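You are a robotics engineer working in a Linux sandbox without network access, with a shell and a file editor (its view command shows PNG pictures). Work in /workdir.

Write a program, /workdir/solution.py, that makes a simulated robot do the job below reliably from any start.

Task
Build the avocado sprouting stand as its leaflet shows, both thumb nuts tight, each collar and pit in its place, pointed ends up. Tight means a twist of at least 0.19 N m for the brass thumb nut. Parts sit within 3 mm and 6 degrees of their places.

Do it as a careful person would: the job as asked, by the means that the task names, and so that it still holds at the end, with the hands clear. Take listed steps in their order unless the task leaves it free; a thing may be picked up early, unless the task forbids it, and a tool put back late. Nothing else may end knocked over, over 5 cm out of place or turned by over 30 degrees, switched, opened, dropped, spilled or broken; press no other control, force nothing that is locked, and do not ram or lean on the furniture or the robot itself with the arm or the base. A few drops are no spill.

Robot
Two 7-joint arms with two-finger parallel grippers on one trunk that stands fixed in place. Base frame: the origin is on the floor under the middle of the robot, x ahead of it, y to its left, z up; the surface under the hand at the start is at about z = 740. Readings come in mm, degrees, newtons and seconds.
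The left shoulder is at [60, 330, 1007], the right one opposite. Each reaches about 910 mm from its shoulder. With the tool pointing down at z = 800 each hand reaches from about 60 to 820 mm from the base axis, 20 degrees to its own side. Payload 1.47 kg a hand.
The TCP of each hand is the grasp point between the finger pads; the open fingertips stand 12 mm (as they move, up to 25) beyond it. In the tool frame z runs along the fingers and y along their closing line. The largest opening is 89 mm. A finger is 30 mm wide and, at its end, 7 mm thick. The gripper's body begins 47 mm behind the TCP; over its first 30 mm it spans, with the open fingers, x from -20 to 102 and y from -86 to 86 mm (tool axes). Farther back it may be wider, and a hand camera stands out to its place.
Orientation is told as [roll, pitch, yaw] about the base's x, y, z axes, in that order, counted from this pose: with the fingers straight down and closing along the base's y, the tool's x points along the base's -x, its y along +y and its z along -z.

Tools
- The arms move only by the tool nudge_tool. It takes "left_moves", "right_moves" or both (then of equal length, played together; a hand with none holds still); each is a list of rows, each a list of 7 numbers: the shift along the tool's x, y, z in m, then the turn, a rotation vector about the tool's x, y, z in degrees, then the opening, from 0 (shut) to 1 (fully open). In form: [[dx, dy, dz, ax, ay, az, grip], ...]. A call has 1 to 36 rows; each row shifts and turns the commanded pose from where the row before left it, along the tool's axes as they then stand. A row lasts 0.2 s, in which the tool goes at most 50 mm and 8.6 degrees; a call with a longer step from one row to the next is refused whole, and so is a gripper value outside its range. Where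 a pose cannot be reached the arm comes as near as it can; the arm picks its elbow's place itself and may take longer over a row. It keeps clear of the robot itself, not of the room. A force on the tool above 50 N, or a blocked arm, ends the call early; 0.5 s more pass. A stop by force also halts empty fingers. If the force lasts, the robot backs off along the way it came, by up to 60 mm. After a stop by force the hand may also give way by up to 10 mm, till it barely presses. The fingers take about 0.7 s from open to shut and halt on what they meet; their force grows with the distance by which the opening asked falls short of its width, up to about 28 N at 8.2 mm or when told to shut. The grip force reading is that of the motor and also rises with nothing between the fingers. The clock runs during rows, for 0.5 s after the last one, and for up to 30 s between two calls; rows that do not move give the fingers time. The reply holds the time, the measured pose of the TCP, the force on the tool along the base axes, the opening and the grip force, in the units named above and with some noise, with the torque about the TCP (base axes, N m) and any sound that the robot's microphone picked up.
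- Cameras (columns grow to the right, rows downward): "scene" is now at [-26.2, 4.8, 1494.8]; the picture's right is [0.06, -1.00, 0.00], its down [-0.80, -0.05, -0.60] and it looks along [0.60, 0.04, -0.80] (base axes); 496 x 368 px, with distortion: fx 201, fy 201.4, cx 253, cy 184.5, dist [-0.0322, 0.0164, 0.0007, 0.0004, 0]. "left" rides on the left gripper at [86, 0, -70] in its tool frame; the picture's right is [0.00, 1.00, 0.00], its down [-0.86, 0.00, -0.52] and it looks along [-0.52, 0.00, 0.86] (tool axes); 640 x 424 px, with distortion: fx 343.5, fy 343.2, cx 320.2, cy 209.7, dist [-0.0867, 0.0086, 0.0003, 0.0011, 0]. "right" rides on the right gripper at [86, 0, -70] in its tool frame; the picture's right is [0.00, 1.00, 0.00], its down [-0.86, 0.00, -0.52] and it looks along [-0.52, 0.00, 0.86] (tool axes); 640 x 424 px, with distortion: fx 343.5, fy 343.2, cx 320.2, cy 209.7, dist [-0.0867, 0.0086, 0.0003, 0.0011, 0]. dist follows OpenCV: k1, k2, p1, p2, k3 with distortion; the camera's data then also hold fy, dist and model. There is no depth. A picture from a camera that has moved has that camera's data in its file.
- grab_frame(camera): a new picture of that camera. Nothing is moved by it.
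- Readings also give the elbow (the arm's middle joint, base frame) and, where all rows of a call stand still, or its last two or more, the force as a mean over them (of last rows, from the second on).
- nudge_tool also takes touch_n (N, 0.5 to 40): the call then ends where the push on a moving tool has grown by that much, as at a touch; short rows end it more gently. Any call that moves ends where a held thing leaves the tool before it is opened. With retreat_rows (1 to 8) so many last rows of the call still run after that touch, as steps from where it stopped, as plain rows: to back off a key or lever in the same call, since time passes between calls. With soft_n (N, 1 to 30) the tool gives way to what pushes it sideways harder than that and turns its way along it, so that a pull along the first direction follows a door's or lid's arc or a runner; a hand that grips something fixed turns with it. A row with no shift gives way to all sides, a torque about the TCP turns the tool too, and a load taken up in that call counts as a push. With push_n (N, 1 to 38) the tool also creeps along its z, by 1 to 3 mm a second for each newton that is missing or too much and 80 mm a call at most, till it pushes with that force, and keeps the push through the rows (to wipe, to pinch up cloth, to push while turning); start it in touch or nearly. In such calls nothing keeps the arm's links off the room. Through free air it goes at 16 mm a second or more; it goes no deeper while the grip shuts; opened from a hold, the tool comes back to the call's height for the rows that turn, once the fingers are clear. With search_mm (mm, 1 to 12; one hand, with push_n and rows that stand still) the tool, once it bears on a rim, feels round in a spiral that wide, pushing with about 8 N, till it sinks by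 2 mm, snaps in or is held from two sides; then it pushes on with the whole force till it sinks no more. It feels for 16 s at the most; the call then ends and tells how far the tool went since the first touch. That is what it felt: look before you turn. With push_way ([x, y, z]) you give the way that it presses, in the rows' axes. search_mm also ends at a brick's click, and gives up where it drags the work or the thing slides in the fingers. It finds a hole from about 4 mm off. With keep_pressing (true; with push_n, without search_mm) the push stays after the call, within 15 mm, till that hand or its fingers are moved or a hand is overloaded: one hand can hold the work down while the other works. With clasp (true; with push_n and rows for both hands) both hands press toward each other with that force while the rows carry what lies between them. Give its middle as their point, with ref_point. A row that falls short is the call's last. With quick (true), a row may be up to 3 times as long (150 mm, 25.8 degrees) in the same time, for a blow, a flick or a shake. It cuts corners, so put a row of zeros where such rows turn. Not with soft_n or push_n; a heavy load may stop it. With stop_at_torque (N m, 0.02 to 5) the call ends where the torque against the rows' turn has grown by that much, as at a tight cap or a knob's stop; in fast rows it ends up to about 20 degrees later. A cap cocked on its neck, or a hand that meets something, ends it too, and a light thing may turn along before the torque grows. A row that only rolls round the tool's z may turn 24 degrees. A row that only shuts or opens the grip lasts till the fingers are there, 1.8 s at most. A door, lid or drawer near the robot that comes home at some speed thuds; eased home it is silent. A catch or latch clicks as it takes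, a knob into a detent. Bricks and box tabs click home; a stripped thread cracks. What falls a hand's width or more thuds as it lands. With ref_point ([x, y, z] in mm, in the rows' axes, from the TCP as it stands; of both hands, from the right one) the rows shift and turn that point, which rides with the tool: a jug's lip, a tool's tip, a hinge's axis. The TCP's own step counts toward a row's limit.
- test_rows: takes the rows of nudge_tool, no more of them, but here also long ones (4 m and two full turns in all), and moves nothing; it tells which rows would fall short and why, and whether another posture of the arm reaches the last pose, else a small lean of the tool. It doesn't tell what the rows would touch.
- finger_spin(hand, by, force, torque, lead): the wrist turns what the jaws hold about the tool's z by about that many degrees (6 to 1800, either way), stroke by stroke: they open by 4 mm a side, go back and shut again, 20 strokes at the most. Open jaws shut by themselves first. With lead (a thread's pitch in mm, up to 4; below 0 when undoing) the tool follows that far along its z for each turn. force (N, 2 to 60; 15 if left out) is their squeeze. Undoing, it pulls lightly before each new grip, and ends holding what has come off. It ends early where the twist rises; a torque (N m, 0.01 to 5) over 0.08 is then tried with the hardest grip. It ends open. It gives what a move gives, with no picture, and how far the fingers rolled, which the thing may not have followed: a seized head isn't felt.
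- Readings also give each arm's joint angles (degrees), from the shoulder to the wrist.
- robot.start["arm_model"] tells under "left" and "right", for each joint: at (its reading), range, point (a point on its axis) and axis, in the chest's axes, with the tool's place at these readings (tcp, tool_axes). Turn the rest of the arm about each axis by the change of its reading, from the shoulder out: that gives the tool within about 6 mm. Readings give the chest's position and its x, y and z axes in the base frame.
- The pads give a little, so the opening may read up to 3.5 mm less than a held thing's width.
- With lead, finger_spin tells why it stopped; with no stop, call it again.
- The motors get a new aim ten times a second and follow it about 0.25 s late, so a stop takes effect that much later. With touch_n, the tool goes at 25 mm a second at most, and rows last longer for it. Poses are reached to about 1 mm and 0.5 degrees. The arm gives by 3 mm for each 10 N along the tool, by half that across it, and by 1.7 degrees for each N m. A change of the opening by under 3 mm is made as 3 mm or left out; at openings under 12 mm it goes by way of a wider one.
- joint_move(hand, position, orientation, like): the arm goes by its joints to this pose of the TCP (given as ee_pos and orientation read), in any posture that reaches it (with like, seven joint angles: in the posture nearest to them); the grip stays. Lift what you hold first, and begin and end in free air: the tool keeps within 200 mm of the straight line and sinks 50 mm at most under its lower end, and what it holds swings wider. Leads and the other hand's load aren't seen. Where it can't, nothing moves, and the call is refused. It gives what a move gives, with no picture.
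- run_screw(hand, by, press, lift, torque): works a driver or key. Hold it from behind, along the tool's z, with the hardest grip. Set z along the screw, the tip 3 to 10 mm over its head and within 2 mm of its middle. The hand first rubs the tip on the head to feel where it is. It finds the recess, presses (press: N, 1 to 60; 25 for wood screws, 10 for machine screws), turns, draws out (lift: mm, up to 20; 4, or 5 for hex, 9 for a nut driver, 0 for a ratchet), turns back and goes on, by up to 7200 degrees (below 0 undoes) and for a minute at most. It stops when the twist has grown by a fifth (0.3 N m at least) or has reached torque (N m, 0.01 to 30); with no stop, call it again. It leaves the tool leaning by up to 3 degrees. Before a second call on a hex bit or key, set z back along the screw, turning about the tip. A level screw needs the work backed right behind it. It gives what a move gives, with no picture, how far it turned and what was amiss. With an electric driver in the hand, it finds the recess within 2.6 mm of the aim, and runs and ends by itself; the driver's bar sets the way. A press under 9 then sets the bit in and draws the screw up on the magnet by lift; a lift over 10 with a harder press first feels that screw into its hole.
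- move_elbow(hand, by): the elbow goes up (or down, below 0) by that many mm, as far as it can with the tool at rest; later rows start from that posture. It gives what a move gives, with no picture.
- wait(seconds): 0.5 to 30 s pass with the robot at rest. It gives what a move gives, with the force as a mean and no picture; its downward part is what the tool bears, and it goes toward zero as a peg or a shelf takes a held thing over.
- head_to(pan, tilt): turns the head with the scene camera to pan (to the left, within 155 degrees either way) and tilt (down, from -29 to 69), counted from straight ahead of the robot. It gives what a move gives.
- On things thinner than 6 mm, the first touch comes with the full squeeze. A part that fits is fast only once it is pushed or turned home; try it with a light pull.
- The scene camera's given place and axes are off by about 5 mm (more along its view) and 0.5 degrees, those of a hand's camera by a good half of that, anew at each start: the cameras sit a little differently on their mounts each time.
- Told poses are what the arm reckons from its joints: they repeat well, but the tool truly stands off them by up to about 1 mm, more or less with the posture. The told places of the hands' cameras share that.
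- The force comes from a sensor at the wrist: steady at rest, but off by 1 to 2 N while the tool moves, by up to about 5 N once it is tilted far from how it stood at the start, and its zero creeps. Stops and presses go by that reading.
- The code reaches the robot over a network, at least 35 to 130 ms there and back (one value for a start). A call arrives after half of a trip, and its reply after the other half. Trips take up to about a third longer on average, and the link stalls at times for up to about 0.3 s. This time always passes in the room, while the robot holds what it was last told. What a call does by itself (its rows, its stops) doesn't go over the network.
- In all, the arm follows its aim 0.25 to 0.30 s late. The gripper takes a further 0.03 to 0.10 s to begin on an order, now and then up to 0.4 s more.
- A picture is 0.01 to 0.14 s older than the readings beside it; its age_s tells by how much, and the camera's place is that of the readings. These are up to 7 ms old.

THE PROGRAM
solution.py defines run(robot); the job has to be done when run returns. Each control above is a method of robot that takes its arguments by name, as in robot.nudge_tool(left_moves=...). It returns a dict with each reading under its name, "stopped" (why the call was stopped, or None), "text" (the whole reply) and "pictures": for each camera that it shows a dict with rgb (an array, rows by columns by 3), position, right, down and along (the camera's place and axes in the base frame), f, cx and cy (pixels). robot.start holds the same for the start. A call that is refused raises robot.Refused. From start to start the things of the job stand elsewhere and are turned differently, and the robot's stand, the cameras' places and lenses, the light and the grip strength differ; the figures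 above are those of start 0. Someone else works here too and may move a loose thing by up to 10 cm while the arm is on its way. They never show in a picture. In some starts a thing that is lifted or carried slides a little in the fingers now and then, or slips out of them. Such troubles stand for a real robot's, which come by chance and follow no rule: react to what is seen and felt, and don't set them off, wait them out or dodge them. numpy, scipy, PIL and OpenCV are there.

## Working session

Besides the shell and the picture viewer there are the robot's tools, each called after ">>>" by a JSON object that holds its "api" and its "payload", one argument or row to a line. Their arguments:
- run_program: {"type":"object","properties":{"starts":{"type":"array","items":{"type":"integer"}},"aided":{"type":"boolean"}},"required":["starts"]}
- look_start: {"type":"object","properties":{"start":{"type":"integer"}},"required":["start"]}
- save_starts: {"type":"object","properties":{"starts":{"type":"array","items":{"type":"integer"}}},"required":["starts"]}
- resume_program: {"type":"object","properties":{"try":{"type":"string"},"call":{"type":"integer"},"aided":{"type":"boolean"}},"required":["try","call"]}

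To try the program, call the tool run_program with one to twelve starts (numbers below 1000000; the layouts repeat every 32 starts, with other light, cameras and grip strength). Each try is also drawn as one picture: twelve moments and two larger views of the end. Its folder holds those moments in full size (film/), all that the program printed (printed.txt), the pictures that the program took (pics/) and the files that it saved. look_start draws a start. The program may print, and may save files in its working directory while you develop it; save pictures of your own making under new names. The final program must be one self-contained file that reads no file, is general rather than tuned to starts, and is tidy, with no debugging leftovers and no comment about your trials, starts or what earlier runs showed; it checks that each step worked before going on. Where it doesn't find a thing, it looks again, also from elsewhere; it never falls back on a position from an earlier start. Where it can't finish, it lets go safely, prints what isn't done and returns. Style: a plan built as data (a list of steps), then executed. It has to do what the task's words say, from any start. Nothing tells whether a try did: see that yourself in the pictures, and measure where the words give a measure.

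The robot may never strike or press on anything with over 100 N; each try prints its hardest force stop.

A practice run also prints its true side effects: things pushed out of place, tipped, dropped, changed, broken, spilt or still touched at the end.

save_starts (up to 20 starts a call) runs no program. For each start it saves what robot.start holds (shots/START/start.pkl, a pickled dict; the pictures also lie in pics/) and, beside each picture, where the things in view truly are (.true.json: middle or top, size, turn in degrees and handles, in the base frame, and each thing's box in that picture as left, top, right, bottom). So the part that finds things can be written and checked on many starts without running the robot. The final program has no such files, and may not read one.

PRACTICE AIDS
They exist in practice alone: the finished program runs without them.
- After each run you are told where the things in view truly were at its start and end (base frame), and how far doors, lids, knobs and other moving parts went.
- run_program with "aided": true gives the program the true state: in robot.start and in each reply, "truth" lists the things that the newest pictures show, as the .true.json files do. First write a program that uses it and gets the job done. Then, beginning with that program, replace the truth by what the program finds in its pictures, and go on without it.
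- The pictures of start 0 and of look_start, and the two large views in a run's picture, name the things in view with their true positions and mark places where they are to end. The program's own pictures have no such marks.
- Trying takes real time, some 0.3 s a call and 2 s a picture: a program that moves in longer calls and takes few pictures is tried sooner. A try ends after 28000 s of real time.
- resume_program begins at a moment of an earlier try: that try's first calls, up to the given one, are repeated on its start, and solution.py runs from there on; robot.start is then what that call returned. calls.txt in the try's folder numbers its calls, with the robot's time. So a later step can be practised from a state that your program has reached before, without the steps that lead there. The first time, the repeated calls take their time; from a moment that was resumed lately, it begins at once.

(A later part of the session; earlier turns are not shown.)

```bash
cd /workdir && cat src/75* src/50*
```

```text
# ---------------------------------------------------------------- getting about and looking

SIDE_VIEWS = (-110, 110)


class Lookout:
    """Moves the hands over the table and keeps the scene up to date with their cameras."""

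    def __init__(self, robot, places):
        self.link = Link(robot)
        self.hands = [Hand(self.link, "left", 1), Hand(self.link, "right", -1)]
        self.scene = Scene(places)
        self.planner = Planner(self.scene, self.hands)
        self.stand_just_found = False
        self.shifts = itertools.cycle(((-40, 60), (40, -50), (0, 0), (-90, -40), (20, 110)))

    def lose(self, part, why):
        if part is self.scene.base:
            part.doubtful = True
        else:
            self.scene.forget(part)
        return Trouble(why)

    def check_grip(self, hand, stopped=None):
        if hand.part and (hand.opening < hand.asked + 2.5 or "left the tool" in (stopped or "")):
            part, hand.part, hand.way_out = hand.part, None, UP
            raise self.lose(part, "the part slipped out of the fingers")

    def travel(self, hand, goal):
        stopped = hand.play(self.planner.route(hand, goal))
        self.check_grip(hand, stopped)
        miss = as_six(inverse(goal) @ hand.pose)
        if stopped or np.linalg.norm(miss[:3]) > 6 or np.linalg.norm(miss[3:]) > 3:
            hand.strained = True
            raise Trouble(f"the {hand.name} hand did not get to its pose ({stopped or 'out of reach'})")

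    def park(self, hand):
        if gap(hand.aim, hand.parking) > 20:
            self.travel(hand, hand.parking)

    def go(self, hand, goal):
        """Take a hand to a pose by a free way, with the other hand out of it."""
        self.park(self.hands[hand is self.hands[0]])
        if hand.cramped() and not hand.part:
            hand.play(self.planner.route(hand, hand.rest))
            hand.reset()
        self.travel(hand, goal)

    def look_from(self, hand, tool):
        """A picture from this pose, or from as near as the arm and the things around allow."""
        hand.asked = FULL_OPENING
        tool = hand.within_reach(tool, 20)
        while min(self.scene.clearance(moved(tool, gripper_cloud(round(FULL_OPENING)))), self.scene.headroom(hand.forearm(tool))) < 18:
            tool = hand.within_reach(shifted(tool, 10 * UP), 20)
        self.go(hand, tool)
        return hand.picture()

    def look_around(self, hand, point, twists, pitch=0.0):
        """Pictures from several sides, with the fingers over a point."""
        ahead = heading(point - hand.shoulder) + 180
        twists = sorted(twists, reverse=hand.twist(hand.aim) > 0)
        return [self.look_from(hand, frame(point, tool_turn(ahead + twist, pitch))) for twist in twists]

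    def nearer_hand(self, point):
        """The hand that is nearer to a point; one that is out of its parking place counts as a little nearer."""
        return min(self.hands, key=lambda hand: np.linalg.norm(point - hand.shoulder) - 40 * (gap(hand.aim, hand.parking) > 20))

    def look_over(self, part):
        """Pictures of a part from above and from several sides."""
        cloud = moved(part.pose, part.kind.cloud)
        point = np.r_[cloud[:, :2].mean(0), cloud[:, 2].max() + 60]
        return self.look_around(self.nearer_hand(point), point, (-100, 0, 100))

    def look_aslant(self, pit):
        """Pictures of a seated pit from its sides, which show how it leans. The fingers stay above any leaves."""
        point = moved(pit.pose, (0, 0, PIT_BELLY)) + (135 if pit.kind is PITS["leafy"] else 50) * UP
        return self.look_around(self.nearer_hand(point), point, SIDE_VIEWS, -20)

    def overview(self, shift=(0, 0)):
        """Pictures straight down on the whole table."""
        turn = tool_turn(180, 31)
        return [self.look_from(hand, frame((x + shift[0], (y + shift[1]) * hand.side, 1150) - turn @ CAMERA_SEAT, turn))
                for hand in self.hands for x, y in ((450, 330), (740, 330), (690, 50), (450, 50))]

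    def find_base(self):
        """Look over the table, from other places each time, till the stand's base shows. Gives its pose and the pictures."""
        for shift in ((0, 0), *itertools.islice(self.shifts, 3)):
            pictures = self.overview(shift)
            for pose in self.scene.chart(pictures).find_base():
                return flat(*pose[:2, 3], TABLE, heading(pose[:, 0])), pictures
        raise Trouble("the stand's base is not in sight")

    def survey(self):
        """Find the stand's base, calibrate the cameras on it and find the parts."""
        for hand in self.hands:
            hand.set_opening(FULL_OPENING)
            hand.reset()
        base, pictures = self.find_base()
        around = [picture for hand in self.hands[::-1]
                  for picture in self.look_around(hand, np.r_[base[:2, 3], 985], (-135, -45, 45, 135))]
        base, agreement = calibrate(around + pictures[2:4] + pictures[6:8], [hand.mount for hand in self.hands], base)
        if agreement < 0.5:
            raise Trouble("the cameras' views of the base do not agree")
        for hand in self.hands:
            hand.aim = hand.pose
        for picture in pictures:
            picture.recalibrated()
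        self.scene.base = self.scene.add(BASE, Views(pictures + around).facing(BASE, base))
        self.scene.take_stock(pictures + around)

    def look_for(self, kind):
        """Look over the table again if any part is missing, and go on from other places till one of this kind is found."""
        mirages = []
        for part in list(self.scene.things):
            if part.doubtful and not part.lost and not self.examine(part):
                self.scene.forget(part)
        for _ in range(4):
            for part in self.scene.take_stock(self.overview(next(self.shifts)), mirages) if self.scene.incomplete() else ():
                if not self.examine(part):
                    self.scene.things.remove(part)
                    mirages.append(part)
            self.scene.shadows = [shadow for shadow in self.scene.shadows if self.scene.missing(shadow.kind)]
            if self.scene.loose(kind):
                return
        raise Trouble("the part is nowhere in sight")

    def examine(self, part):
        """Find out from close by how a part lies that may have fallen or rolled. Gives whether it is there."""
        for _ in range(2):
            before = part.pose
            pose, merit = self.scene.search(self.scene.views(self.look_over(part), part), part.kind, before)
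            if merit < part.kind.seen:
                return False
            part.pose = pose
            if gap(pose, before) < 50:
                break
        part.doubtful = False
        return True

    def look_at(self, hand, part):
        """Measure a loose part from where the hand is. Gives how far it is from where it was thought to be, or None if unseen."""
        kind, picture = part.kind, hand.picture()
        leeway = 0.02 if kind is not RAIL and tilt(part.pose) < 2 else 1.5 if kind is RAIL or kind.layer == "pit" else 0.4
        pose, merit = self.scene.views([picture], part).study(kind, part.pose, (6, 6, leeway, leeway, leeway, 4))
        if merit < kind.seen:
            return None
        shift = float(np.linalg.norm(moved(pose, (0, 0, kind.middle)) - moved(part.pose, (0, 0, kind.middle))))
        if shift > 5 or not picture.flat:
            self.scene.carry(part, pose)
        return shift

    def measure_stand(self, pictures):
        """Take a new measure of the stand. Gives whether the pictures show it near where it was."""
        base = self.scene.base
        kind = STAND if self.scene.built(RAIL) else BASE
        pose, agreement = self.scene.views(pictures, base).measure(kind, base.pose, (2, 2, 0.01, 0.01, 0.01, 0.8))
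        if agreement > 0.5 and (gap(pose, base.pose) > 5 or not pictures[0].flat):
            self.scene.carry(base, pose)
        return agreement > 0.5

    def find_stand(self):
        """Look for the stand after it has been shifted."""
        base = self.scene.base
        if not self.measure_stand(self.look_over(base)):
            pose, _ = self.find_base()
            self.scene.carry(base, max((pose, pose @ flat(0, 0, 0, 180)), key=lambda trial: trial[:3, 0] @ base.pose[:3, 0]))
            if not self.measure_stand(self.look_over(base)):
                raise Trouble("the stand is not in sight")
        base.doubtful, self.stand_just_found = False, True

    def measure_collar(self, pit_place, pictures):
        """The seat that a pit's collar offers, as the pictures show it."""
        collar = min((thing for thing in self.scene.things if thing.kind in COLLARS.values()),
                     key=lambda thing: gap(thing.pose, self.scene.base.pose @ pit_place))
        upright = flat(*collar.pose[:2, 3], TABLE + COLLAR_Z)
        pose, agreement = self.scene.views(pictures, collar).measure(collar.kind, upright, (1.5, 1.5, 0.02, 0.02, 0.02, 1))
        if agreement > 0.4:
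            depth = unit(pictures[0].pose[:3, 2] * (1, 1, 0)) * pictures[0].flat
            collar.pose = shifted(pose, depth * (depth @ (upright - pose)[:3, 3]))
        return frame((*collar.pose[:2, 3], TABLE + PIT_Z), self.scene.base.pose[:3, :3])

    def sits_right(self, part, pictures, lean):
        """Whether the pictures show a built-in part in its place. Its pose is noted if they show it at all."""
        self.measure_stand(pictures)
        views, middle = self.scene.views(pictures, part), (0, 0, part.kind.middle)
        goal = self.measure_collar(part.goal, pictures) if part.kind.layer == "pit" else self.scene.base.pose @ part.goal
        supposed = frame(goal[:3, 3], swing(part.pose[:3, 2], UP) @ part.pose[:3, :3])
        if part.kind.layer == "pit":
            pose, merit = views.study(part.kind, supposed, (1, 1, 1, 8, 8, 8))
        else:
            pose, merit = views.as_supposed(part.kind, supposed)
        if merit < part.kind.seen:
            return False
        part.pose = pose
        return np.linalg.norm(moved(pose, middle) - moved(goal, middle)) < 3 and tilt(pose) < lean

    def confirm(self, part, lean, hand=None):
        """Make sure that a part sits in its place, at first from where a hand is; if it doesn't, it counts as loose again."""
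        pit = part.kind.layer == "pit"
        if hand and not pit and self.sits_right(part, [hand.picture()], lean):
            return
        if self.sits_right(part, self.look_aslant(part) if pit else self.look_over(part), lean):
            return
        part.goal, part.doubtful = None, not pit or gap(part.pose, self.scene.base.pose @ part.goal) > 3 or tilt(part.pose) < lean
        raise Trouble("the part does not sit right")
# ---------------------------------------------------------------- one arm


class Hand:
    """An arm with its gripper and camera."""

    def __init__(self, link, name, side):
        self.link, self.name, self.side = link, name, side
        self.shoulder = np.array([60.0, 330.0 * side, 1007.0])
        self.mount = np.zeros(9)
        self.rest = frame((412, 330 * side, 1046), tool_turn(180, 31))
        self.parking = frame((340, 470 * side, 1070), tool_turn(180 + 20 * side, 15))
        self.seats = []
        self.aim = self.pose
        self.asked = FULL_OPENING
        self.part = None
        self.hold = None
        self.first_sight = None
        self.origin = None
        self.strained = False
        self.way_out = None

    def reading(self, name):
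        return self.link.reply[f"{self.name}_{name}"]

    @property
    def told(self):
        turn = Rotation.from_euler("xyz", self.reading("orientation"), degrees=True).as_matrix()
        return frame(self.reading("ee_pos"), turn @ TOOL_DOWN)

    @property
    def pose(self):
        return shifted(self.told, self.mount[6:])

    @property
    def opening(self):
        return float(self.reading("gripper_width"))

    @property
    def force(self):
        return np.array(self.reading("ft_force"), float)

    @property
    def joints(self):
        return np.array(self.reading("joint angles"), float)

    def pad(self):
        """The middle between the pads in the tool's frame, with y across them and z as far down as may be."""
        down = unit(-self.pose[2, :3] * (1, 0, 1))
        return frame((0, 0, finger_reach(self.opening) - 10), np.array([np.cross((0, 1, 0), down), (0, 1, 0), down]).T)

    def cramped(self):
        """Whether the elbow has wandered so far that a joint may run out of travel."""
        sideways = abs(np.prod(np.sin(np.radians(self.joints[1:3]))))
        return self.strained or sideways > 0.45 or bool((np.abs(self.joints[[0, 2, 4]]) > (100, 100, 60)).any())

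    def wrist(self, tool):
        flange = tool[:3, 3] - WRIST_BACK * tool[:3, 2]
        inward = unit((self.shoulder - flange) * (1, 1, 0))
        lean = tool[:3, 2] - UP
        return flange + WRIST_ASIDE * (inward - lean * (inward @ tool[:3, 2]) / max(1 - tool[2, 2], 0.1))

    def forearm(self, tool):
        """The wrist's pose, with x along the forearm as flat as that may lie."""
        wrist = self.wrist(tool)
        way = self.shoulder + 130 * UP - wrist
        return flat(*wrist, heading(way)) @ frame(turn=swing((1, 0, 0), (np.linalg.norm(way[:2]), 0, way[2])))

    def spare_reach(self, tool):
        return ARM_SPAN - float(np.linalg.norm(self.wrist(tool) - self.shoulder))

    def bearing(self, tool):
        return heading(tool[:3, 3] - WRIST_BACK * tool[:3, 2] - self.shoulder)

    def twist(self, tool):
        """About where the last joint stands at this pose; it ends near 175 degrees either way."""
        return wrap(tool_angles(tool[:3, :3])[0] - self.bearing(tool) - 180)

    def within_reach(self, tool, spare=8.0):
        """The pose, drawn toward the shoulder as far as the arm's length demands."""
        for _ in range(4):
            lack = spare - self.spare_reach(tool)
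            if lack <= 0.2:
                break
            tool = shifted(tool, 1.05 * lack * unit((self.shoulder - self.wrist(tool)) * (1, 1, 0)))
        return tool

    def clear_of_shoulder(self, tool):
        outward = (tool[:3, 3] - WRIST_BACK * tool[:3, 2] - self.shoulder) * (1, 1, 0)
        return shifted(tool, max(0.0, 240 - np.linalg.norm(outward)) * unit(outward))

    def leg(self, start, end, stride):
        """Like line, but drawn in wherever the wrist would swing out of the arm's reach."""
        spare = min(15.0, self.spare_reach(start), self.spare_reach(end))
        return [self.within_reach(pose, spare) for pose in self.line(start, end, stride)]

    def through(self, corners):
        legs = [self.leg(a, b, 42.0) for a, b in zip(corners, corners[1:]) if np.abs(a - b).max() > 1e-3]
        return sum(legs, []) or corners[-1:]

    def line(self, start, end, stride=45.0, count=None):
        """Poses from start to end, turning the way that the last joint allows."""
        a, b = tool_angles(start[:3, :3]), tool_angles(end[:3, :3])
        around = self.twist(end) - self.twist(start) + wrap(self.bearing(end) - self.bearing(start))
        b[0] = a[0] + (wrap(b[0] - a[0]) if abs(wrap(b[0] - a[0])) < 20 else around)
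        shift = end[:3, 3] - start[:3, 3]
        count = count or math.ceil(max(1, np.linalg.norm(shift) / stride, np.linalg.norm(b - a) / 8))
        return [frame(start[:3, 3] + shift * k, tool_turn(*(a + (b - a) * k))) for k in np.arange(1, count + 1) / count]

    def rows(self, path, start=None):
        rows, last = [], self.aim if start is None else start
        grip = float(np.clip(self.asked / FULL_OPENING, 0, 1))
        for pose in path:
            step = inverse(last) @ pose
            count = math.ceil(max(np.linalg.norm(step[:3, 3]) / 49, np.linalg.norm(rotation_vector(step[:3, :3])) / 8.5, 0.5))
            for k in range(1, count + 1):
                nearer = pose if k == count else last @ frame(step[:3, 3] / (count - k + 1),
                                                              rotation(rotation_vector(step[:3, :3]) / (count - k + 1)))
                piece = inverse(last) @ nearer
                rows.append([*map(float, piece[:3, 3] / 1000), *map(float, rotation_vector(piece[:3, :3])), grip])
                last, step = nearer, inverse(nearer) @ pose
        return rows

    def play(self, path, **options):
        """Send the tool through the poses. Gives why it was stopped, or None."""
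        rows = self.rows(path)
        for first in range(0, len(rows), 36):
            stopped = self.link.call("nudge_tool", **{f"{self.name}_moves": rows[first:first + 36]}, **options)["stopped"]
            if stopped:
                break
        way = unit((path[-1] - [self.aim, *path][-2])[:3, 3]) * bool(stopped)
        reached = shifted(path[-1], way * (way @ (self.pose - path[-1])[:3, 3]))
        miss = as_six(inverse(reached) @ self.pose)
        near = np.linalg.norm(miss[:3]) < 5 and np.linalg.norm(miss[3:]) < 2
        self.aim = reached @ offset(0.4 * miss) if near else self.pose
        return stopped

    def reset(self):
        """Go to the resting pose in a posture that leaves the wrist room to turn either way."""
        self.link.call("joint_move", hand=self.name, position=self.rest[:3, 3].tolist(), orientation=[0, 31, 180],
                       like=[0, -50, 0, 155, 0, 44, 0])
        self.aim, self.strained = self.pose, False

    def move(self, goal, stride=45.0, **options):
        return self.play(self.line(self.aim, goal, stride), **options)

    def set_opening(self, width):
        self.asked = float(np.clip(width, 0, FULL_OPENING))
        self.link.call("nudge_tool", **{f"{self.name}_moves": self.rows([self.aim] * 2)})

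    def picture(self):
        data = self.link.robot.grab_frame(camera=self.name)["pictures"][self.name]
        picture = Picture(data, self.mount, self.told, self.opening)
        self.seats.append(as_six(inverse(self.told) @ picture.told))
        picture.told_tool = picture.told @ inverse(offset(np.median(self.seats, 0)))
        if self.part:
            self.part.pose = picture.tool @ self.hold
        return picture


class Link:
    """The robot, with its latest readings."""

    def __init__(self, robot):
        self.robot = robot
        self.reply = robot.start

    def call(self, control, **arguments):
        try:
            self.reply = getattr(self.robot, control)(**arguments)
        except self.robot.Refused as refusal:
            raise Trouble(f"{control} was refused: {refusal}") from refusal
        return self.reply
```

```bash
cd /workdir && cat src/60* src/70*
```

```text
# ---------------------------------------------------------------- what stands where


class Thing:
    """Something on the table; a part has a goal in the base's frame once it is built in."""

    def __init__(self, kind, pose):
        self.kind, self.pose, self.home = kind, pose, pose
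        self.goal = None
        self.doubtful = self.lost = False
        self.bounded = None

    @property
    def movable(self):
        return self.goal is None and self.kind in STOCK and not self.lost

    def bounds(self):
        """The lowest and highest corner of a box around each of its solids."""
        if self.bounded is not self.pose:
            corners = [moved(self.pose, solid.corners) for solid in self.kind.solids]
            self.boxes, self.bounded = [(points.min(0), points.max(0)) for points in corners], self.pose
        return self.boxes


class Scene:
    def __init__(self, places=()):
        self.places = places
        self.things = []
        self.shadows = []
        self.base = None
        self.table = None
        self.clutter = np.zeros((0, 2))

    def add(self, kind, pose):
        self.things.append(Thing(kind, pose))
        return self.things[-1]

    def loose(self, kind):
        return [thing for thing in self.things if thing.kind is kind and thing.goal is None]

    def riders(self, board):
        """The things that are built into the base or stand in the rack."""
        if board is self.base:
            return [thing for thing in self.things if thing.goal is not None]
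        return [thing for thing in self.things if thing is not board and board.kind is RACK
                and RACK.solids[0].distance(thing.pose[None, :3, 3], board.pose) < -2]

    def forget(self, part):
        """Drop a thing from the scene. With one that stands in the rack, the rack and all in it go: it may have been shifted.

        A tall part leaves a shadow, which the hands keep clear of till the part is found again.
        """
        loads = [[rack, *self.riders(rack)] for rack in self.loose(RACK)]
        for thing in next((load for load in loads if part in load), [part]):
            self.things.remove(thing)
            thing.lost = True
            if thing.kind.height > 60 and thing.kind in STOCK:
                self.shadows.append(thing)

    def carry(self, thing, pose):
        """Give a thing a new pose; all that rides on it goes along."""
        change = pose @ inverse(thing.pose)
        for rider in self.riders(thing):
            rider.pose = change @ rider.pose
        thing.pose = pose

    @contextlib.contextmanager
    def carried(self, board, pose):
        """The scene as it would be with a board at another pose."""
        poses = {thing: thing.pose for thing in self.things}
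        self.carry(board, pose)
        try:
            yield
        finally:
            for thing, before in poses.items():
                thing.pose = before

    def boards(self, part):
        """The boards near a part that can be slid away from it."""
        near = self.distances(moved(part.pose, [(0, 0, part.kind.middle)]), part, 110.0)
        return [thing for thing, distance in near.items() if thing.kind in (BASE, RACK) and 0 < distance < 110]

    @contextlib.contextmanager
    def filled(self, places):
        """The scene as it will be once these places are filled."""
        things, self.things = self.things, list(self.things)
        for place in places:
            for part in self.loose(place.kind)[:1]:
                self.things.remove(part)
            self.add(place.kind, self.base.pose @ place.goal).goal = place.goal
        try:
            yield
        finally:
            self.things = things

    def distances(self, points, without=None, within=25.0):
        """How far the points keep from each thing that is near them."""
        x, y, z = np.ascontiguousarray(points.T)
        least, most = points.min(0) - within, points.max(0) + within
        result = {}
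        for thing in self.things + self.shadows:
            for solid, (low, high) in zip(thing.kind.solids, thing.bounds()) if thing is not without else ():
                if (high > least).all() and (low < most).all():
                    near = ((z < high[2] + within) & (x > low[0] - within) & (x < high[0] + within)
                            & (y > low[1] - within) & (y < high[1] + within))
                    if near.any():
                        result[thing] = min(result.get(thing, within), solid.distance(points[near], thing.pose))
        return result

    def clearance(self, points, without=None):
        return min([points[:, 2].min() - TABLE, 25.0, *self.distances(points, without).values()])

    def headroom(self, forearm, without=None):
        """How far a forearm at this pose keeps from all things."""
        corners = moved(forearm, FOREARM.corners)
        least, most = corners.min(0) - 25, corners.max(0) + 25
        return min([25.0] + [FOREARM.distance(moved(thing.pose, thing.kind.cloud), forearm) for thing in self.things + self.shadows
                             if thing is not without and any((high > least).all() and (low < most).all() for low, high in thing.bounds())])

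    def inland(self, points):
        """How far the points keep from the table's edge."""
        return min(cv2.pointPolygonTest(self.table, tuple(map(float, point[:2])), True) for point in points)

    def neighbours(self, poses, without):
        """The loose parts near any of these poses, the nearest first."""
        near = self.distances(np.array([pose[:3, 3] + 30 * UP for pose in poses]), without, 130.0)
        return sorted((thing for thing, distance in near.items() if thing.movable and distance < 130), key=near.get)

    def views(self, pictures, subject, reach=150):
        """The pictures, for finding a thing near where it is known to be."""
        own = (BASE, RAIL) if subject is self.base else ()
        screens = [thing for thing in self.things if thing is not subject and gap(thing.pose, subject.pose) < 400
                   and not (thing.kind in own and thing.goal is not None)]
        return Views(pictures, *[(middle - reach, middle + reach) for middle in subject.pose[:2, 3]], screens)

    def built(self, kind):
        return [thing for thing in self.things if thing.kind is kind and thing.goal is not None]

    def occupant(self, place):
        return next((thing for thing in self.things if thing.goal is place.goal), None)

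    def search(self, views, kind, *supposed):
        """The likeliest pose of a part that may have fallen anywhere, also onto the stand or into it, as (pose, merit)."""
        if kind is STAKE and self.built(RAIL):
            pose, merit = views.leaning_stake(self.base.pose)
            if merit > kind.seen + 0.2:
                return pose, merit
        seats = [self.base.pose @ place.goal for place in self.places if place.kind.layer == kind.layer and not self.occupant(place)]
        for thing in self.things:
            misleading = thing.movable or thing.kind.layer == kind.layer or kind is STAKE
            if misleading and not any(thing.pose is pose for pose in supposed):
                views.hide(thing.kind.shape(thing.pose))
        self.keep_on_table(views)
        poses = [*supposed, *seats, *views.resting_poses(kind, TABLE)]
        views.keep_within(moved(self.base.pose, BASE.solids[0].corners[:4])[:, :2], -5)
        for level in (BASE_HEIGHT, RAIL_TOP)[:1 + len(self.built(RAIL))]:
            poses += views.resting_poses(kind, TABLE + level)
        near = [pose for pose in poses if any(gap(pose, other) < 40 for other in supposed)]
        pose, merit = views.likeliest(kind, near)
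        if merit > kind.seen + 0.4:
            return pose, merit
        return max((pose, merit), views.likeliest(kind, [far for far in poses if not any(far is other for other in near)]), key=second)

    def missing(self, kind):
        return STOCK.get(kind, 1) - sum(thing.kind is kind for thing in self.things)

    def incomplete(self):
        return any(self.missing(kind) > 0 for kind in STOCK)

    def chart(self, pictures):
        """The pictures, for finding things on the table's top in front of the leaflet."""
        views = Views(pictures)
        if self.base is None:
            self.table = views.table_top()
        self.keep_on_table(views)
        for pose in () if self.loose(LEAFLET) else views.find_leaflet():
            for leaflet in (pose, *views.leaflets_beside(pose)):
                self.add(LEAFLET, leaflet)
            self.keep_on_table(views)
        return views

    def keep_on_table(self, views):
        views.keep_within(self.table, -15)
        for leaflet in self.loose(LEAFLET):
            views.hide(LEAFLET.shape(leaflet.pose))
            views.keep_off(leaflet.pose, (-215, 215), (15, 400))

    def take_stock(self, pictures, mirages=None):
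        """Find all that is not known yet. Gives the new parts.

        A later search is told what has proved false. It also looks for parts that have fallen over,
        and supposes the rack to hold what it does not show clearly.
        """
        views, known = self.chart(pictures), len(self.things)
        for thing in self.things:
            if thing.kind is not REST:
                views.hide(thing.kind.shape(thing.pose))

        def note(kind, search):
            for pose in search(self.missing(kind)) if self.missing(kind) > 0 else ():
                if not any(other.kind is kind and gap(pose, other.pose) < 15 for other in mirages or ()):
                    self.add(kind, pose)
                    if kind is not RACK:
                        views.hide(kind.shape(pose))

        def in_rack(kind, seat):
            seats = [frame((*moved(rack.pose, RACK_SEATS[seat])[:2], TABLE + RACK_SEATS[seat][2])) for rack in self.loose(RACK)]
            fits = [Views(pictures).fit(kind, pose, (10, 10, 0.01, 0.01, 0.01, 10)) for pose in seats]
            return best_of(fits, 0.3) or (seats if mirages is not None else [])

        note(RAIL, lambda count: views.find_rail())
        note(POST, lambda count: views.find(POST, TABLE + HOLDER_FLOOR, count))
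        posts = [post.pose for post in self.loose(POST)]
        if len(posts) == 2 and gap(*posts) < 65:
            note(HOLDER, lambda count: [flat(*(posts[0] + posts[1])[:2, 3] / 2, TABLE, heading(posts[1][:3, 3] - posts[0][:3, 3]))])
        note(RACK, lambda count: views.find_rack())
        for name in ("bare", "sprouted"):
            note(PITS[name], lambda count: in_rack(PITS[name], name))
        note(STAKE, lambda count: in_rack(STAKE, "stake"))
        for rack in self.loose(RACK):
            views.hide(RACK.shape(rack.pose))
        note(PITS["leafy"], lambda count: best_of(views.lying_poses(PITS["leafy"]), 0.2))
        for kind in COLLARS.values():
            note(kind, lambda count: views.find(kind))
        note(NUT, lambda count: views.find(NUT, count=count))
        note(REST, lambda count: views.find(REST, yaws=BOARD_YAWS))
        note(VASE, lambda count: views.find(VASE, count=count))
        for kind in () if mirages is None else STOCK:
            note(kind, lambda count: best_of([self.search(self.chart(pictures), kind)], 0.6))
        for rest in self.loose(REST):
            views.hide(REST.shape(rest.pose))
        self.clutter = views.clutter()
        found = [thing for thing in self.things[known:] if thing.movable]
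        for part in found:
            part.doubtful = mirages is not None
        return found
# ---------------------------------------------------------------- planning

TIP_IN_VIEW = (-20, -10, 0, 10, 20, 30, 40, 60)


def grip_on(kind, pitch, along=0.0, lying=False):
    """The tool's pose in a part's frame when it holds the part with this pitch."""
    cos, sin = math.cos(math.radians(pitch)), abs(math.sin(math.radians(pitch)))
    aside = -np.clip(pitch / 4, -7, 7) if kind.height < 30 else 0.0
    if lying:
        along += math.copysign(max(0.0, 10 * sin + 15 * cos + 0.5 - kind.width / 2), pitch)
    turn = tool_turn(0, pitch)
    return frame((along, 0, kind.low + 10 * cos + (15 - abs(aside)) * sin) - turn @ (aside, 0, finger_reach(kind.width) - 10), turn)


def pinch_on(kind, pitch, aside, inset, skew=0.0):
    """Like grip_on, with the part's middle this far from the pads' centre line and from their end."""
    turn = rotation((skew, 0, 0)) @ tool_turn(0, pitch)
    return frame((0, 0, kind.middle) - turn @ (aside, 0, finger_reach(kind.width) - 1.5 - inset), turn)


def either_way(sizes):
    return [value for size in sizes for value in sorted({size, -size}, reverse=True)]


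def cheapest(options):
    return min(filter(None, options), key=lambda option: option.cost, default=None)


def tightness(distances):
    """What it costs to pass things at these distances."""
    return sum((12 - room) ** 2 / 10 + 20 / room - 20 / 12 if room >= 0.5 else math.inf for room in distances if room < 12)


class Grip:
    """A way to hold a part: the tool's pose in the part's frame, the turns about its axis to try and a cost of its own."""

    def __init__(self, tool, turns, cost=0.0):
        self.tool, self.turns, self.cost = tool, turns, cost


@functools.lru_cache(maxsize=None)
def grips(kind, posture):
    """The grips on a part that stands (posture 0), lies (1) or is upside down (2)."""
    if kind in (RAIL, RACK, BASE):
        return [Grip(flat(0, 0, higher, turn) @ grip_on(kind, pitch, along), (0,), abs(along) / 4 + 10 * higher)
                for higher in (0, 2) for along in either_way((0, 20, 39) if kind is RAIL else (0, 20, 40, 60, 80))
                for pitch in (0, 15, -15) for turn in (0, 180)]
    turns = range(0, 360, 90 if kind.sides else 10 if posture == 1 else 15)
    pitches = (60, 50, 70, 40, 80) if posture else (0, 10, 20, 30, 40)
    if kind.layer == "pit":
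        pitches = (*pitches, 100, 110, 120, 130, 140, 150) if posture else (40, 50, 60, 70) if kind is PITS["leafy"] else pitches
        behind_leaves = (40, 50) if kind is PITS["leafy"] else ()
        return [Grip(pinch_on(kind, pitch, -np.sign(pitch * (90 - abs(pitch))) * (15 - inset), inset, skew), turns,
                     cost + abs(skew) + 40 * (pitch in behind_leaves) + 5 * (pitch < 10))
                for inset, skews, cost in ((2.7, (0,), 0), (1.2, (0,), 20), (2.7, (15, 30), 10), (-0.3, (0,), 50))
                for skew in either_way(skews) if posture or not skew for pitch in either_way(pitches)]
    if posture and kind.height < 30:
        return [Grip(pinch_on(kind, pitch, aside, 3.0), turns, abs(aside)) for aside in either_way((0, 4, 8, 11))
                for pitch in either_way((55, 60, 35, 30) if posture == 1 else (150, 145, 125, 120))]
    if kind is STAKE:
        return [Grip(frame((0, 0, -24 * lying)) @ grip_on(kind, pitch, lying=lying), turns, 60 * (lying > posture) + 50 * (pitch not in TIP_IN_VIEW))
                for lying in (False, True)[posture > 0:] for pitch in either_way(range(30 * lying, 71, 10))]
    return [Grip(grip_on(kind, pitch, lying=posture > 0), turns) for pitch in either_way(pitches)]
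< truncated lines 301-315 >
... pick.cost + place.cost
        self.final = True


class Planner:
    EASY = 70.0
    HOPELESS = 170.0

    def __init__(self, scene, hands):
        self.scene, self.hands = scene, hands
        self.answers = {}

    def rise(self, part, pose):
        """How far a part has to go up from a pose to be free."""
        cloud = moved(pose, part.kind.core)
        return next((z for z in range(10, 130, 4) if self.scene.clearance(cloud + z * UP, part) > 8), 130)

    def in_the_way(self, part, pose):
        """The loose parts that lie in or over a part's room at this pose."""
        cloud = moved(pose, part.kind.core) + np.arange(8, 90, 8)[:, None, None] * UP
        return [thing for thing, distance in self.scene.distances(cloud.reshape(-1, 3), part).items()
                if distance < -1 and thing.movable and thing.pose[2, 3] > pose[2, 3] - thing.kind.width
                and not (part.kind is RAIL and thing.kind in COLLARS.values())]

    def crowding(self, part, pose, tool, opening, way):
        """What it costs to bring the gripper this way to this pose and to close it there."""
        points = moved(tool, gripper_cloud(round(opening))) + np.array([0, 12, 30, 60])[:, None, None] * way
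        room = [3 * (points[0, :, 2].min() - TABLE - 1)]
        if room[0] > 0.5:
            room += [distance - 2 * (thing.goal is None and distance < 12)
                     for thing, distance in self.scene.distances(points.reshape(-1, 3), part, 12.0).items()]
        if part.kind is PITS["leafy"]:
            room.append(part.kind.solids[-1].distance(points.reshape(-1, 3), pose))
        if part.kind.height > 60:
            room.append(part.kind.solids[-1 - (part.kind is PITS["leafy"])].distance(
                points[:, -len(GRIPPER_BODY):].reshape(-1, 3), pose) + 4)
        if min(room) < 0.5 or self.scene.clearance(moved(tool, gripper_cloud(round(part.kind.width))), part) < -0.6:
            return math.inf
        return tightness(room)

    def reachable(self, hand, pose, grip, rise):
        """The turns in which a hand can hold a part at this pose and lift it, each as (effort, turn, tool), the easiest first."""
        options = []
        for turn in grip.turns:
            tool = pose @ flat(0, 0, 0, turn) @ grip.tool
            slant = angle_between(tool[:3, 2], -UP)
            if slant < (82 if tool[2, 3] > TABLE + 150 else 72):
                spare, twist = hand.spare_reach(shifted(tool, rise * UP)), abs(hand.twist(tool))
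                if spare > 4 and twist < (150 if slant < 25 else 110):
                    options.append(((slant / 12) ** 2 + (twist / 60) ** 2 + 60 / spare, turn, tool))
        return sorted(options, key=lambda option: option[0])

    def stance(self, hand, part, pose, grip, rise, limit):
        """The best stance of a hand at a part in this pose that costs less than limit, or None."""
        question = hand, part, pose.tobytes(), grip, tuple(thing.pose.tobytes() for thing in self.scene.things if thing is not part)
        tried, best = self.answers.get(question, (0.0, None))
        if not best and limit > tried:
            bound = limit
            for effort, turn, tool in self.reachable(hand, pose, grip, rise):
                effort += tightness([self.scene.headroom(hand.forearm(tool), part)]) if effort < bound - 0.5 else 0.0
                for room, narrowness in ((22, 0), (12, 3)):
                    opening = min(part.kind.width + room, FULL_OPENING)
                    for way in (UP, -tool[:3, 2])[:1 + (tool[2, 2] > -0.99)]:
                        if effort + narrowness < bound - 0.5:
                            cost = effort + narrowness + self.crowding(part, pose, tool, opening, way)
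                            if cost < bound:
                                best, bound = Stance(cost, turn, tool, opening, way), cost
            self.answers[question] = limit, best
        return best if best and best.cost < limit else None

    def transfer(self, part, goal, upright_tool=False, limit=HOPELESS):
        """The best way to take a part from where it is to a goal with one hand, or None."""
        if self.in_the_way(part, part.pose) or self.in_the_way(part, goal):
            return None
        rises = self.rise(part, part.pose), self.rise(part, goal)
        best = None
        for grip in grips(part.kind, round(tilt(part.pose) / 90)):
            usable = tilt(goal) > 45 or grip.tool[2, 2] < (-0.999 if upright_tool else -0.1) and abs(grip.tool[2, 1]) < 0.1
            for hand in self.hands if usable else ():
                pick = self.stance(hand, part, part.pose, grip, rises[0], limit - grip.cost)
                place = pick and self.stance(hand, part, goal, grip, rises[1], limit - grip.cost - pick.cost)
                if place:
                    best = Move(part, goal, hand, grip, pick, place)
                    limit = best.cost
        return best

    def hardship(self, part, limit=HOPELESS):
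        """What it costs at the least to take a part up; the limit if that is not less."""
        rise = self.rise(part, part.pose)
        for grip in () if self.in_the_way(part, part.pose) else grips(part.kind, round(tilt(part.pose) / 90)):
            for hand in self.hands:
                stance = self.stance(hand, part, part.pose, grip, rise, limit - grip.cost)
                limit = grip.cost + stance.cost if stance else limit
        return limit

    def can_be_taken(self, part, limit=HOPELESS):
        return self.hardship(part, limit) < limit

    def shove(self, board, measure, worth):
        """The slide of a board that brings a measure of hardship lowest, if that is under worth; or None."""
        start, load = board.pose, [board, *self.scene.riders(board)]
        cloud = moved(start, board.kind.solids[0].cloud(5))
        present = self.scene.distances(cloud, board)
        best = None
        for length, way in itertools.product((SHOVE / 2, SHOVE), range(0, 360, 30)):
            step = length * compass(way)
            goal = shifted(start, step)
            swept = self.scene.distances(np.vstack([cloud + step * share for share in (0.25, 0.5, 0.75, 1)]), board)
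            if (gap(goal, board.home) < SHOVE + 1 and self.scene.inland(goal[None, :3, 3]) > 50
                    and all(room > min(present.get(thing, 4), 4) - 0.5 for thing, room in swept.items() if thing not in load)):
                with self.scene.carried(board, goal):
                    rest = measure(worth) + length / 4 + max(0.0, 150 - self.scene.inland(goal[None, :3, 3])) / 5
                move = rest < worth and self.slide(board, goal)
                if move:
                    best, worth, move.final, move.cost = move, rest, False, move.cost + rest
        return best

    def slide(self, board, goal):
        """The best way to grip a board and slide it to a goal, or None."""
        best, limit = None, self.HOPELESS
        for grip in grips(board.kind, 0):
            for hand in self.hands:
                pick = self.stance(hand, board, board.pose, grip, 0, limit - grip.cost)
                with self.scene.carried(board, goal):
                    place = pick and self.stance(hand, board, goal, grip, 0, limit - grip.cost - pick.cost)
                if place:
                    best = Move(board, goal, hand, grip, pick, place)
                    limit = best.cost
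        return best

    def free_spots(self, part, shun=()):
        """Poses on the open table, far from those to shun, where a part can be set down; the roomiest first."""
        poses = [flat(0, 0, 0, heading(part.pose[:, 0]))]
        if not part.kind.stands or tilt(part.pose) > 135:
            poses = [flat(0, 0, 0, yaw) @ part.kind.lying() for yaw in range(0, 360, 45)]
        lift = TURNING_ROOM if tilt(part.pose) > 45 and part.kind.height < 30 else 0.0
        spots = []
        for x in range(360, 721, 40):
            for y in range(-400, 401, 40):
                bare = (np.linalg.norm(self.scene.clutter - (x, y), axis=1) > 90).all()
                for pose in poses if bare and all(gap(frame((x, y, 0)), other) > 150 for other in shun) else ():
                    pose = shifted(pose, (x, y, TABLE + lift))
                    cloud = moved(pose, part.kind.cloud)
                    room = min([self.scene.inland(cloud[::5]) - 30, 70, *self.scene.distances(cloud, part, 70.0).values()])
                    if room > 15:
                        spots.append((pose, room - math.hypot(x - 500, y) / 12))
        return [pose for pose, _ in sorted(spots, key=second, reverse=True)]

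    def aside(self, part, onward, shun=(), limit=math.inf):
        """A move to a free spot on the table, with the cost of going on from there; None if that is not under the limit."""
        start, found, least = part.pose, [], self.hardship(part) + 20
        for spot in self.free_spots(part, shun)[:120] if least < min(limit, self.HOPELESS) else ():
            part.pose = spot
            rest = onward()
            part.pose = start
            move = rest is not None and self.transfer(part, spot, limit=min(limit - rest - 20, self.HOPELESS))
            if move:
                move.final, move.cost = False, move.cost + rest + 20
            if move or rest is not None and least + rest > limit - 20:
                found.append(move)
            if len(found) > 5 or move and move.cost < self.EASY:
                break
        return cheapest(found)

    def unblocked(self, parts, own_move, places=(), depth=2):
        """The best move that one of these parts has or, if it has no good one, the move of a thing that is in its way."""
        best = cheapest(map(own_move, parts))
        for part in parts if depth and (not best or best.cost > 2 * self.EASY) else ():
            for other in self.scene.neighbours((part.pose, *places), part)[:4]:
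                self.scene.things.remove(other)
                freed = own_move(part)
                self.scene.things.append(other)
                if freed and (not best or freed.cost + 40 < best.cost):
                    shun = part.pose, freed.goal, self.scene.base.pose
                    best = cheapest([best, self.unblocked([other], lambda thing: self.aside(thing, lambda: freed.cost, shun),
                                                          depth=0 if best else depth - 1)])
            present = self.hardship(part)
            for board in self.scene.boards(part) if present > self.EASY and (not best or best.part is part or not best.part.kind.stands) else ():
                best = self.shove(board, lambda limit: self.hardship(part, limit), present - 30) or best
        return best

    def next_move(self, parts, goal, upright_tool):
        """The move that best brings one of these parts nearer to the goal, straight or by way of the table."""

        def straight(part):
            move = self.transfer(part, goal, upright_tool)
            return move and move.cost

        def own_move(part):
            if tilt(part.pose) > 135:
                return self.aside(part, lambda: self.EASY / 2 if self.can_be_taken(part) else None)
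            move = self.transfer(part, goal, upright_tool)
            if move and move.cost < self.EASY or self.in_the_way(part, goal):
                return move
            return self.aside(part, lambda: straight(part), limit=move.cost if move else math.inf) or move

        self.answers.clear()
        return cheapest(self.transfer(part, goal, upright_tool, self.EASY) for part in parts) or self.unblocked(parts, own_move, (goal,))

    def room_making(self, places):
        """A move for a part that the growing stand would hem in, or None."""
        base = self.scene.base
        self.answers.clear()

        def remoteness(_):
            tools = [base.pose @ place.goal @ frame((0, 0, 30), TOOL_DOWN) for place in places if place.kind is NUT]
            return 4 * max(0.0, 40 - min(max(hand.spare_reach(tool) for hand in self.hands) for tool in tools))

        nearer = remoteness(0) > 120 and self.shove(base, remoteness, remoteness(0))
        if nearer:
            return nearer
        for part in [thing for thing in self.scene.things if thing.movable]:
            first = next(index for index, place in enumerate(places) if place.kind is part.kind)

            def onward():
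                with self.scene.filled(places[:first]):
                    move = self.transfer(part, base.pose @ places[first].goal, part.kind is NUT)
                return move and move.cost

            cloud = moved(part.pose, part.kind.cloud)
            if BASE.solids[0].distance(cloud, base.pose) < 90:
                with self.scene.filled(places[:first]):
                    free = self.can_be_taken(part, self.EASY / 2) and STAND_ROOM.distance(cloud, base.pose) > 0
                move = not free and self.unblocked([part], lambda thing: self.aside(thing, onward))
                if move:
                    return move
        return None

    def route(self, hand, goal):
        """Poses that take a hand, with what it holds, to a goal over all that is in the way."""
        cloud = np.vstack([gripper_cloud(width) for width in {round(hand.opening), round(hand.opening if hand.part else hand.asked)}])
        if hand.part:
            cloud = np.vstack([cloud, moved(hand.hold, hand.part.kind.cloud)])

        def clearance(pose):
            return min(self.scene.clearance(moved(pose, cloud), hand.part), self.scene.headroom(hand.forearm(pose), hand.part) + 8)

        start, spare = hand.aim, 90 if hand.strained else 15
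        ends = [min(16.0, clearance(pose) - 1) for pose in (start, goal)]
        lowest = max(start[2, 3], goal[2, 3])
        best = None
        for height in np.arange(lowest, max(1200, lowest + 1), 25):
            for retreat, inward in ((0, 0), (120, 0), (-70, 0), (0, 45)):
                above = [hand.within_reach(shifted(pose, (-back, 0, height - pose[2, 3])), spare * (height > pose[2, 3]))
                         for pose, back in ((start, 0), (goal, inward))]
                middle = shifted(hand.line(*above, count=2)[0], (-retreat, 0, 0))
                corners = [start, above[0], hand.within_reach(hand.clear_of_shoulder(middle), spare), above[1], goal]
                legs = [hand.leg(a, b, 15.0) for a, b in zip(corners, corners[1:])]
                slack = math.inf
                for leg, need in zip(legs, (ends[0], 16.0, 16.0, ends[1])):
                    for pose in leg:
                        slack = min(slack, clearance(pose) - need)
                        if best and slack <= best[0]:
                            break
                if not best or slack > best[0]:
                    best = slack, corners
                if slack >= 0:
                    return hand.through(corners)
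        if best[0] < -12:
            raise Trouble("there is no free way for the hand")
        return hand.through(best[1])
```

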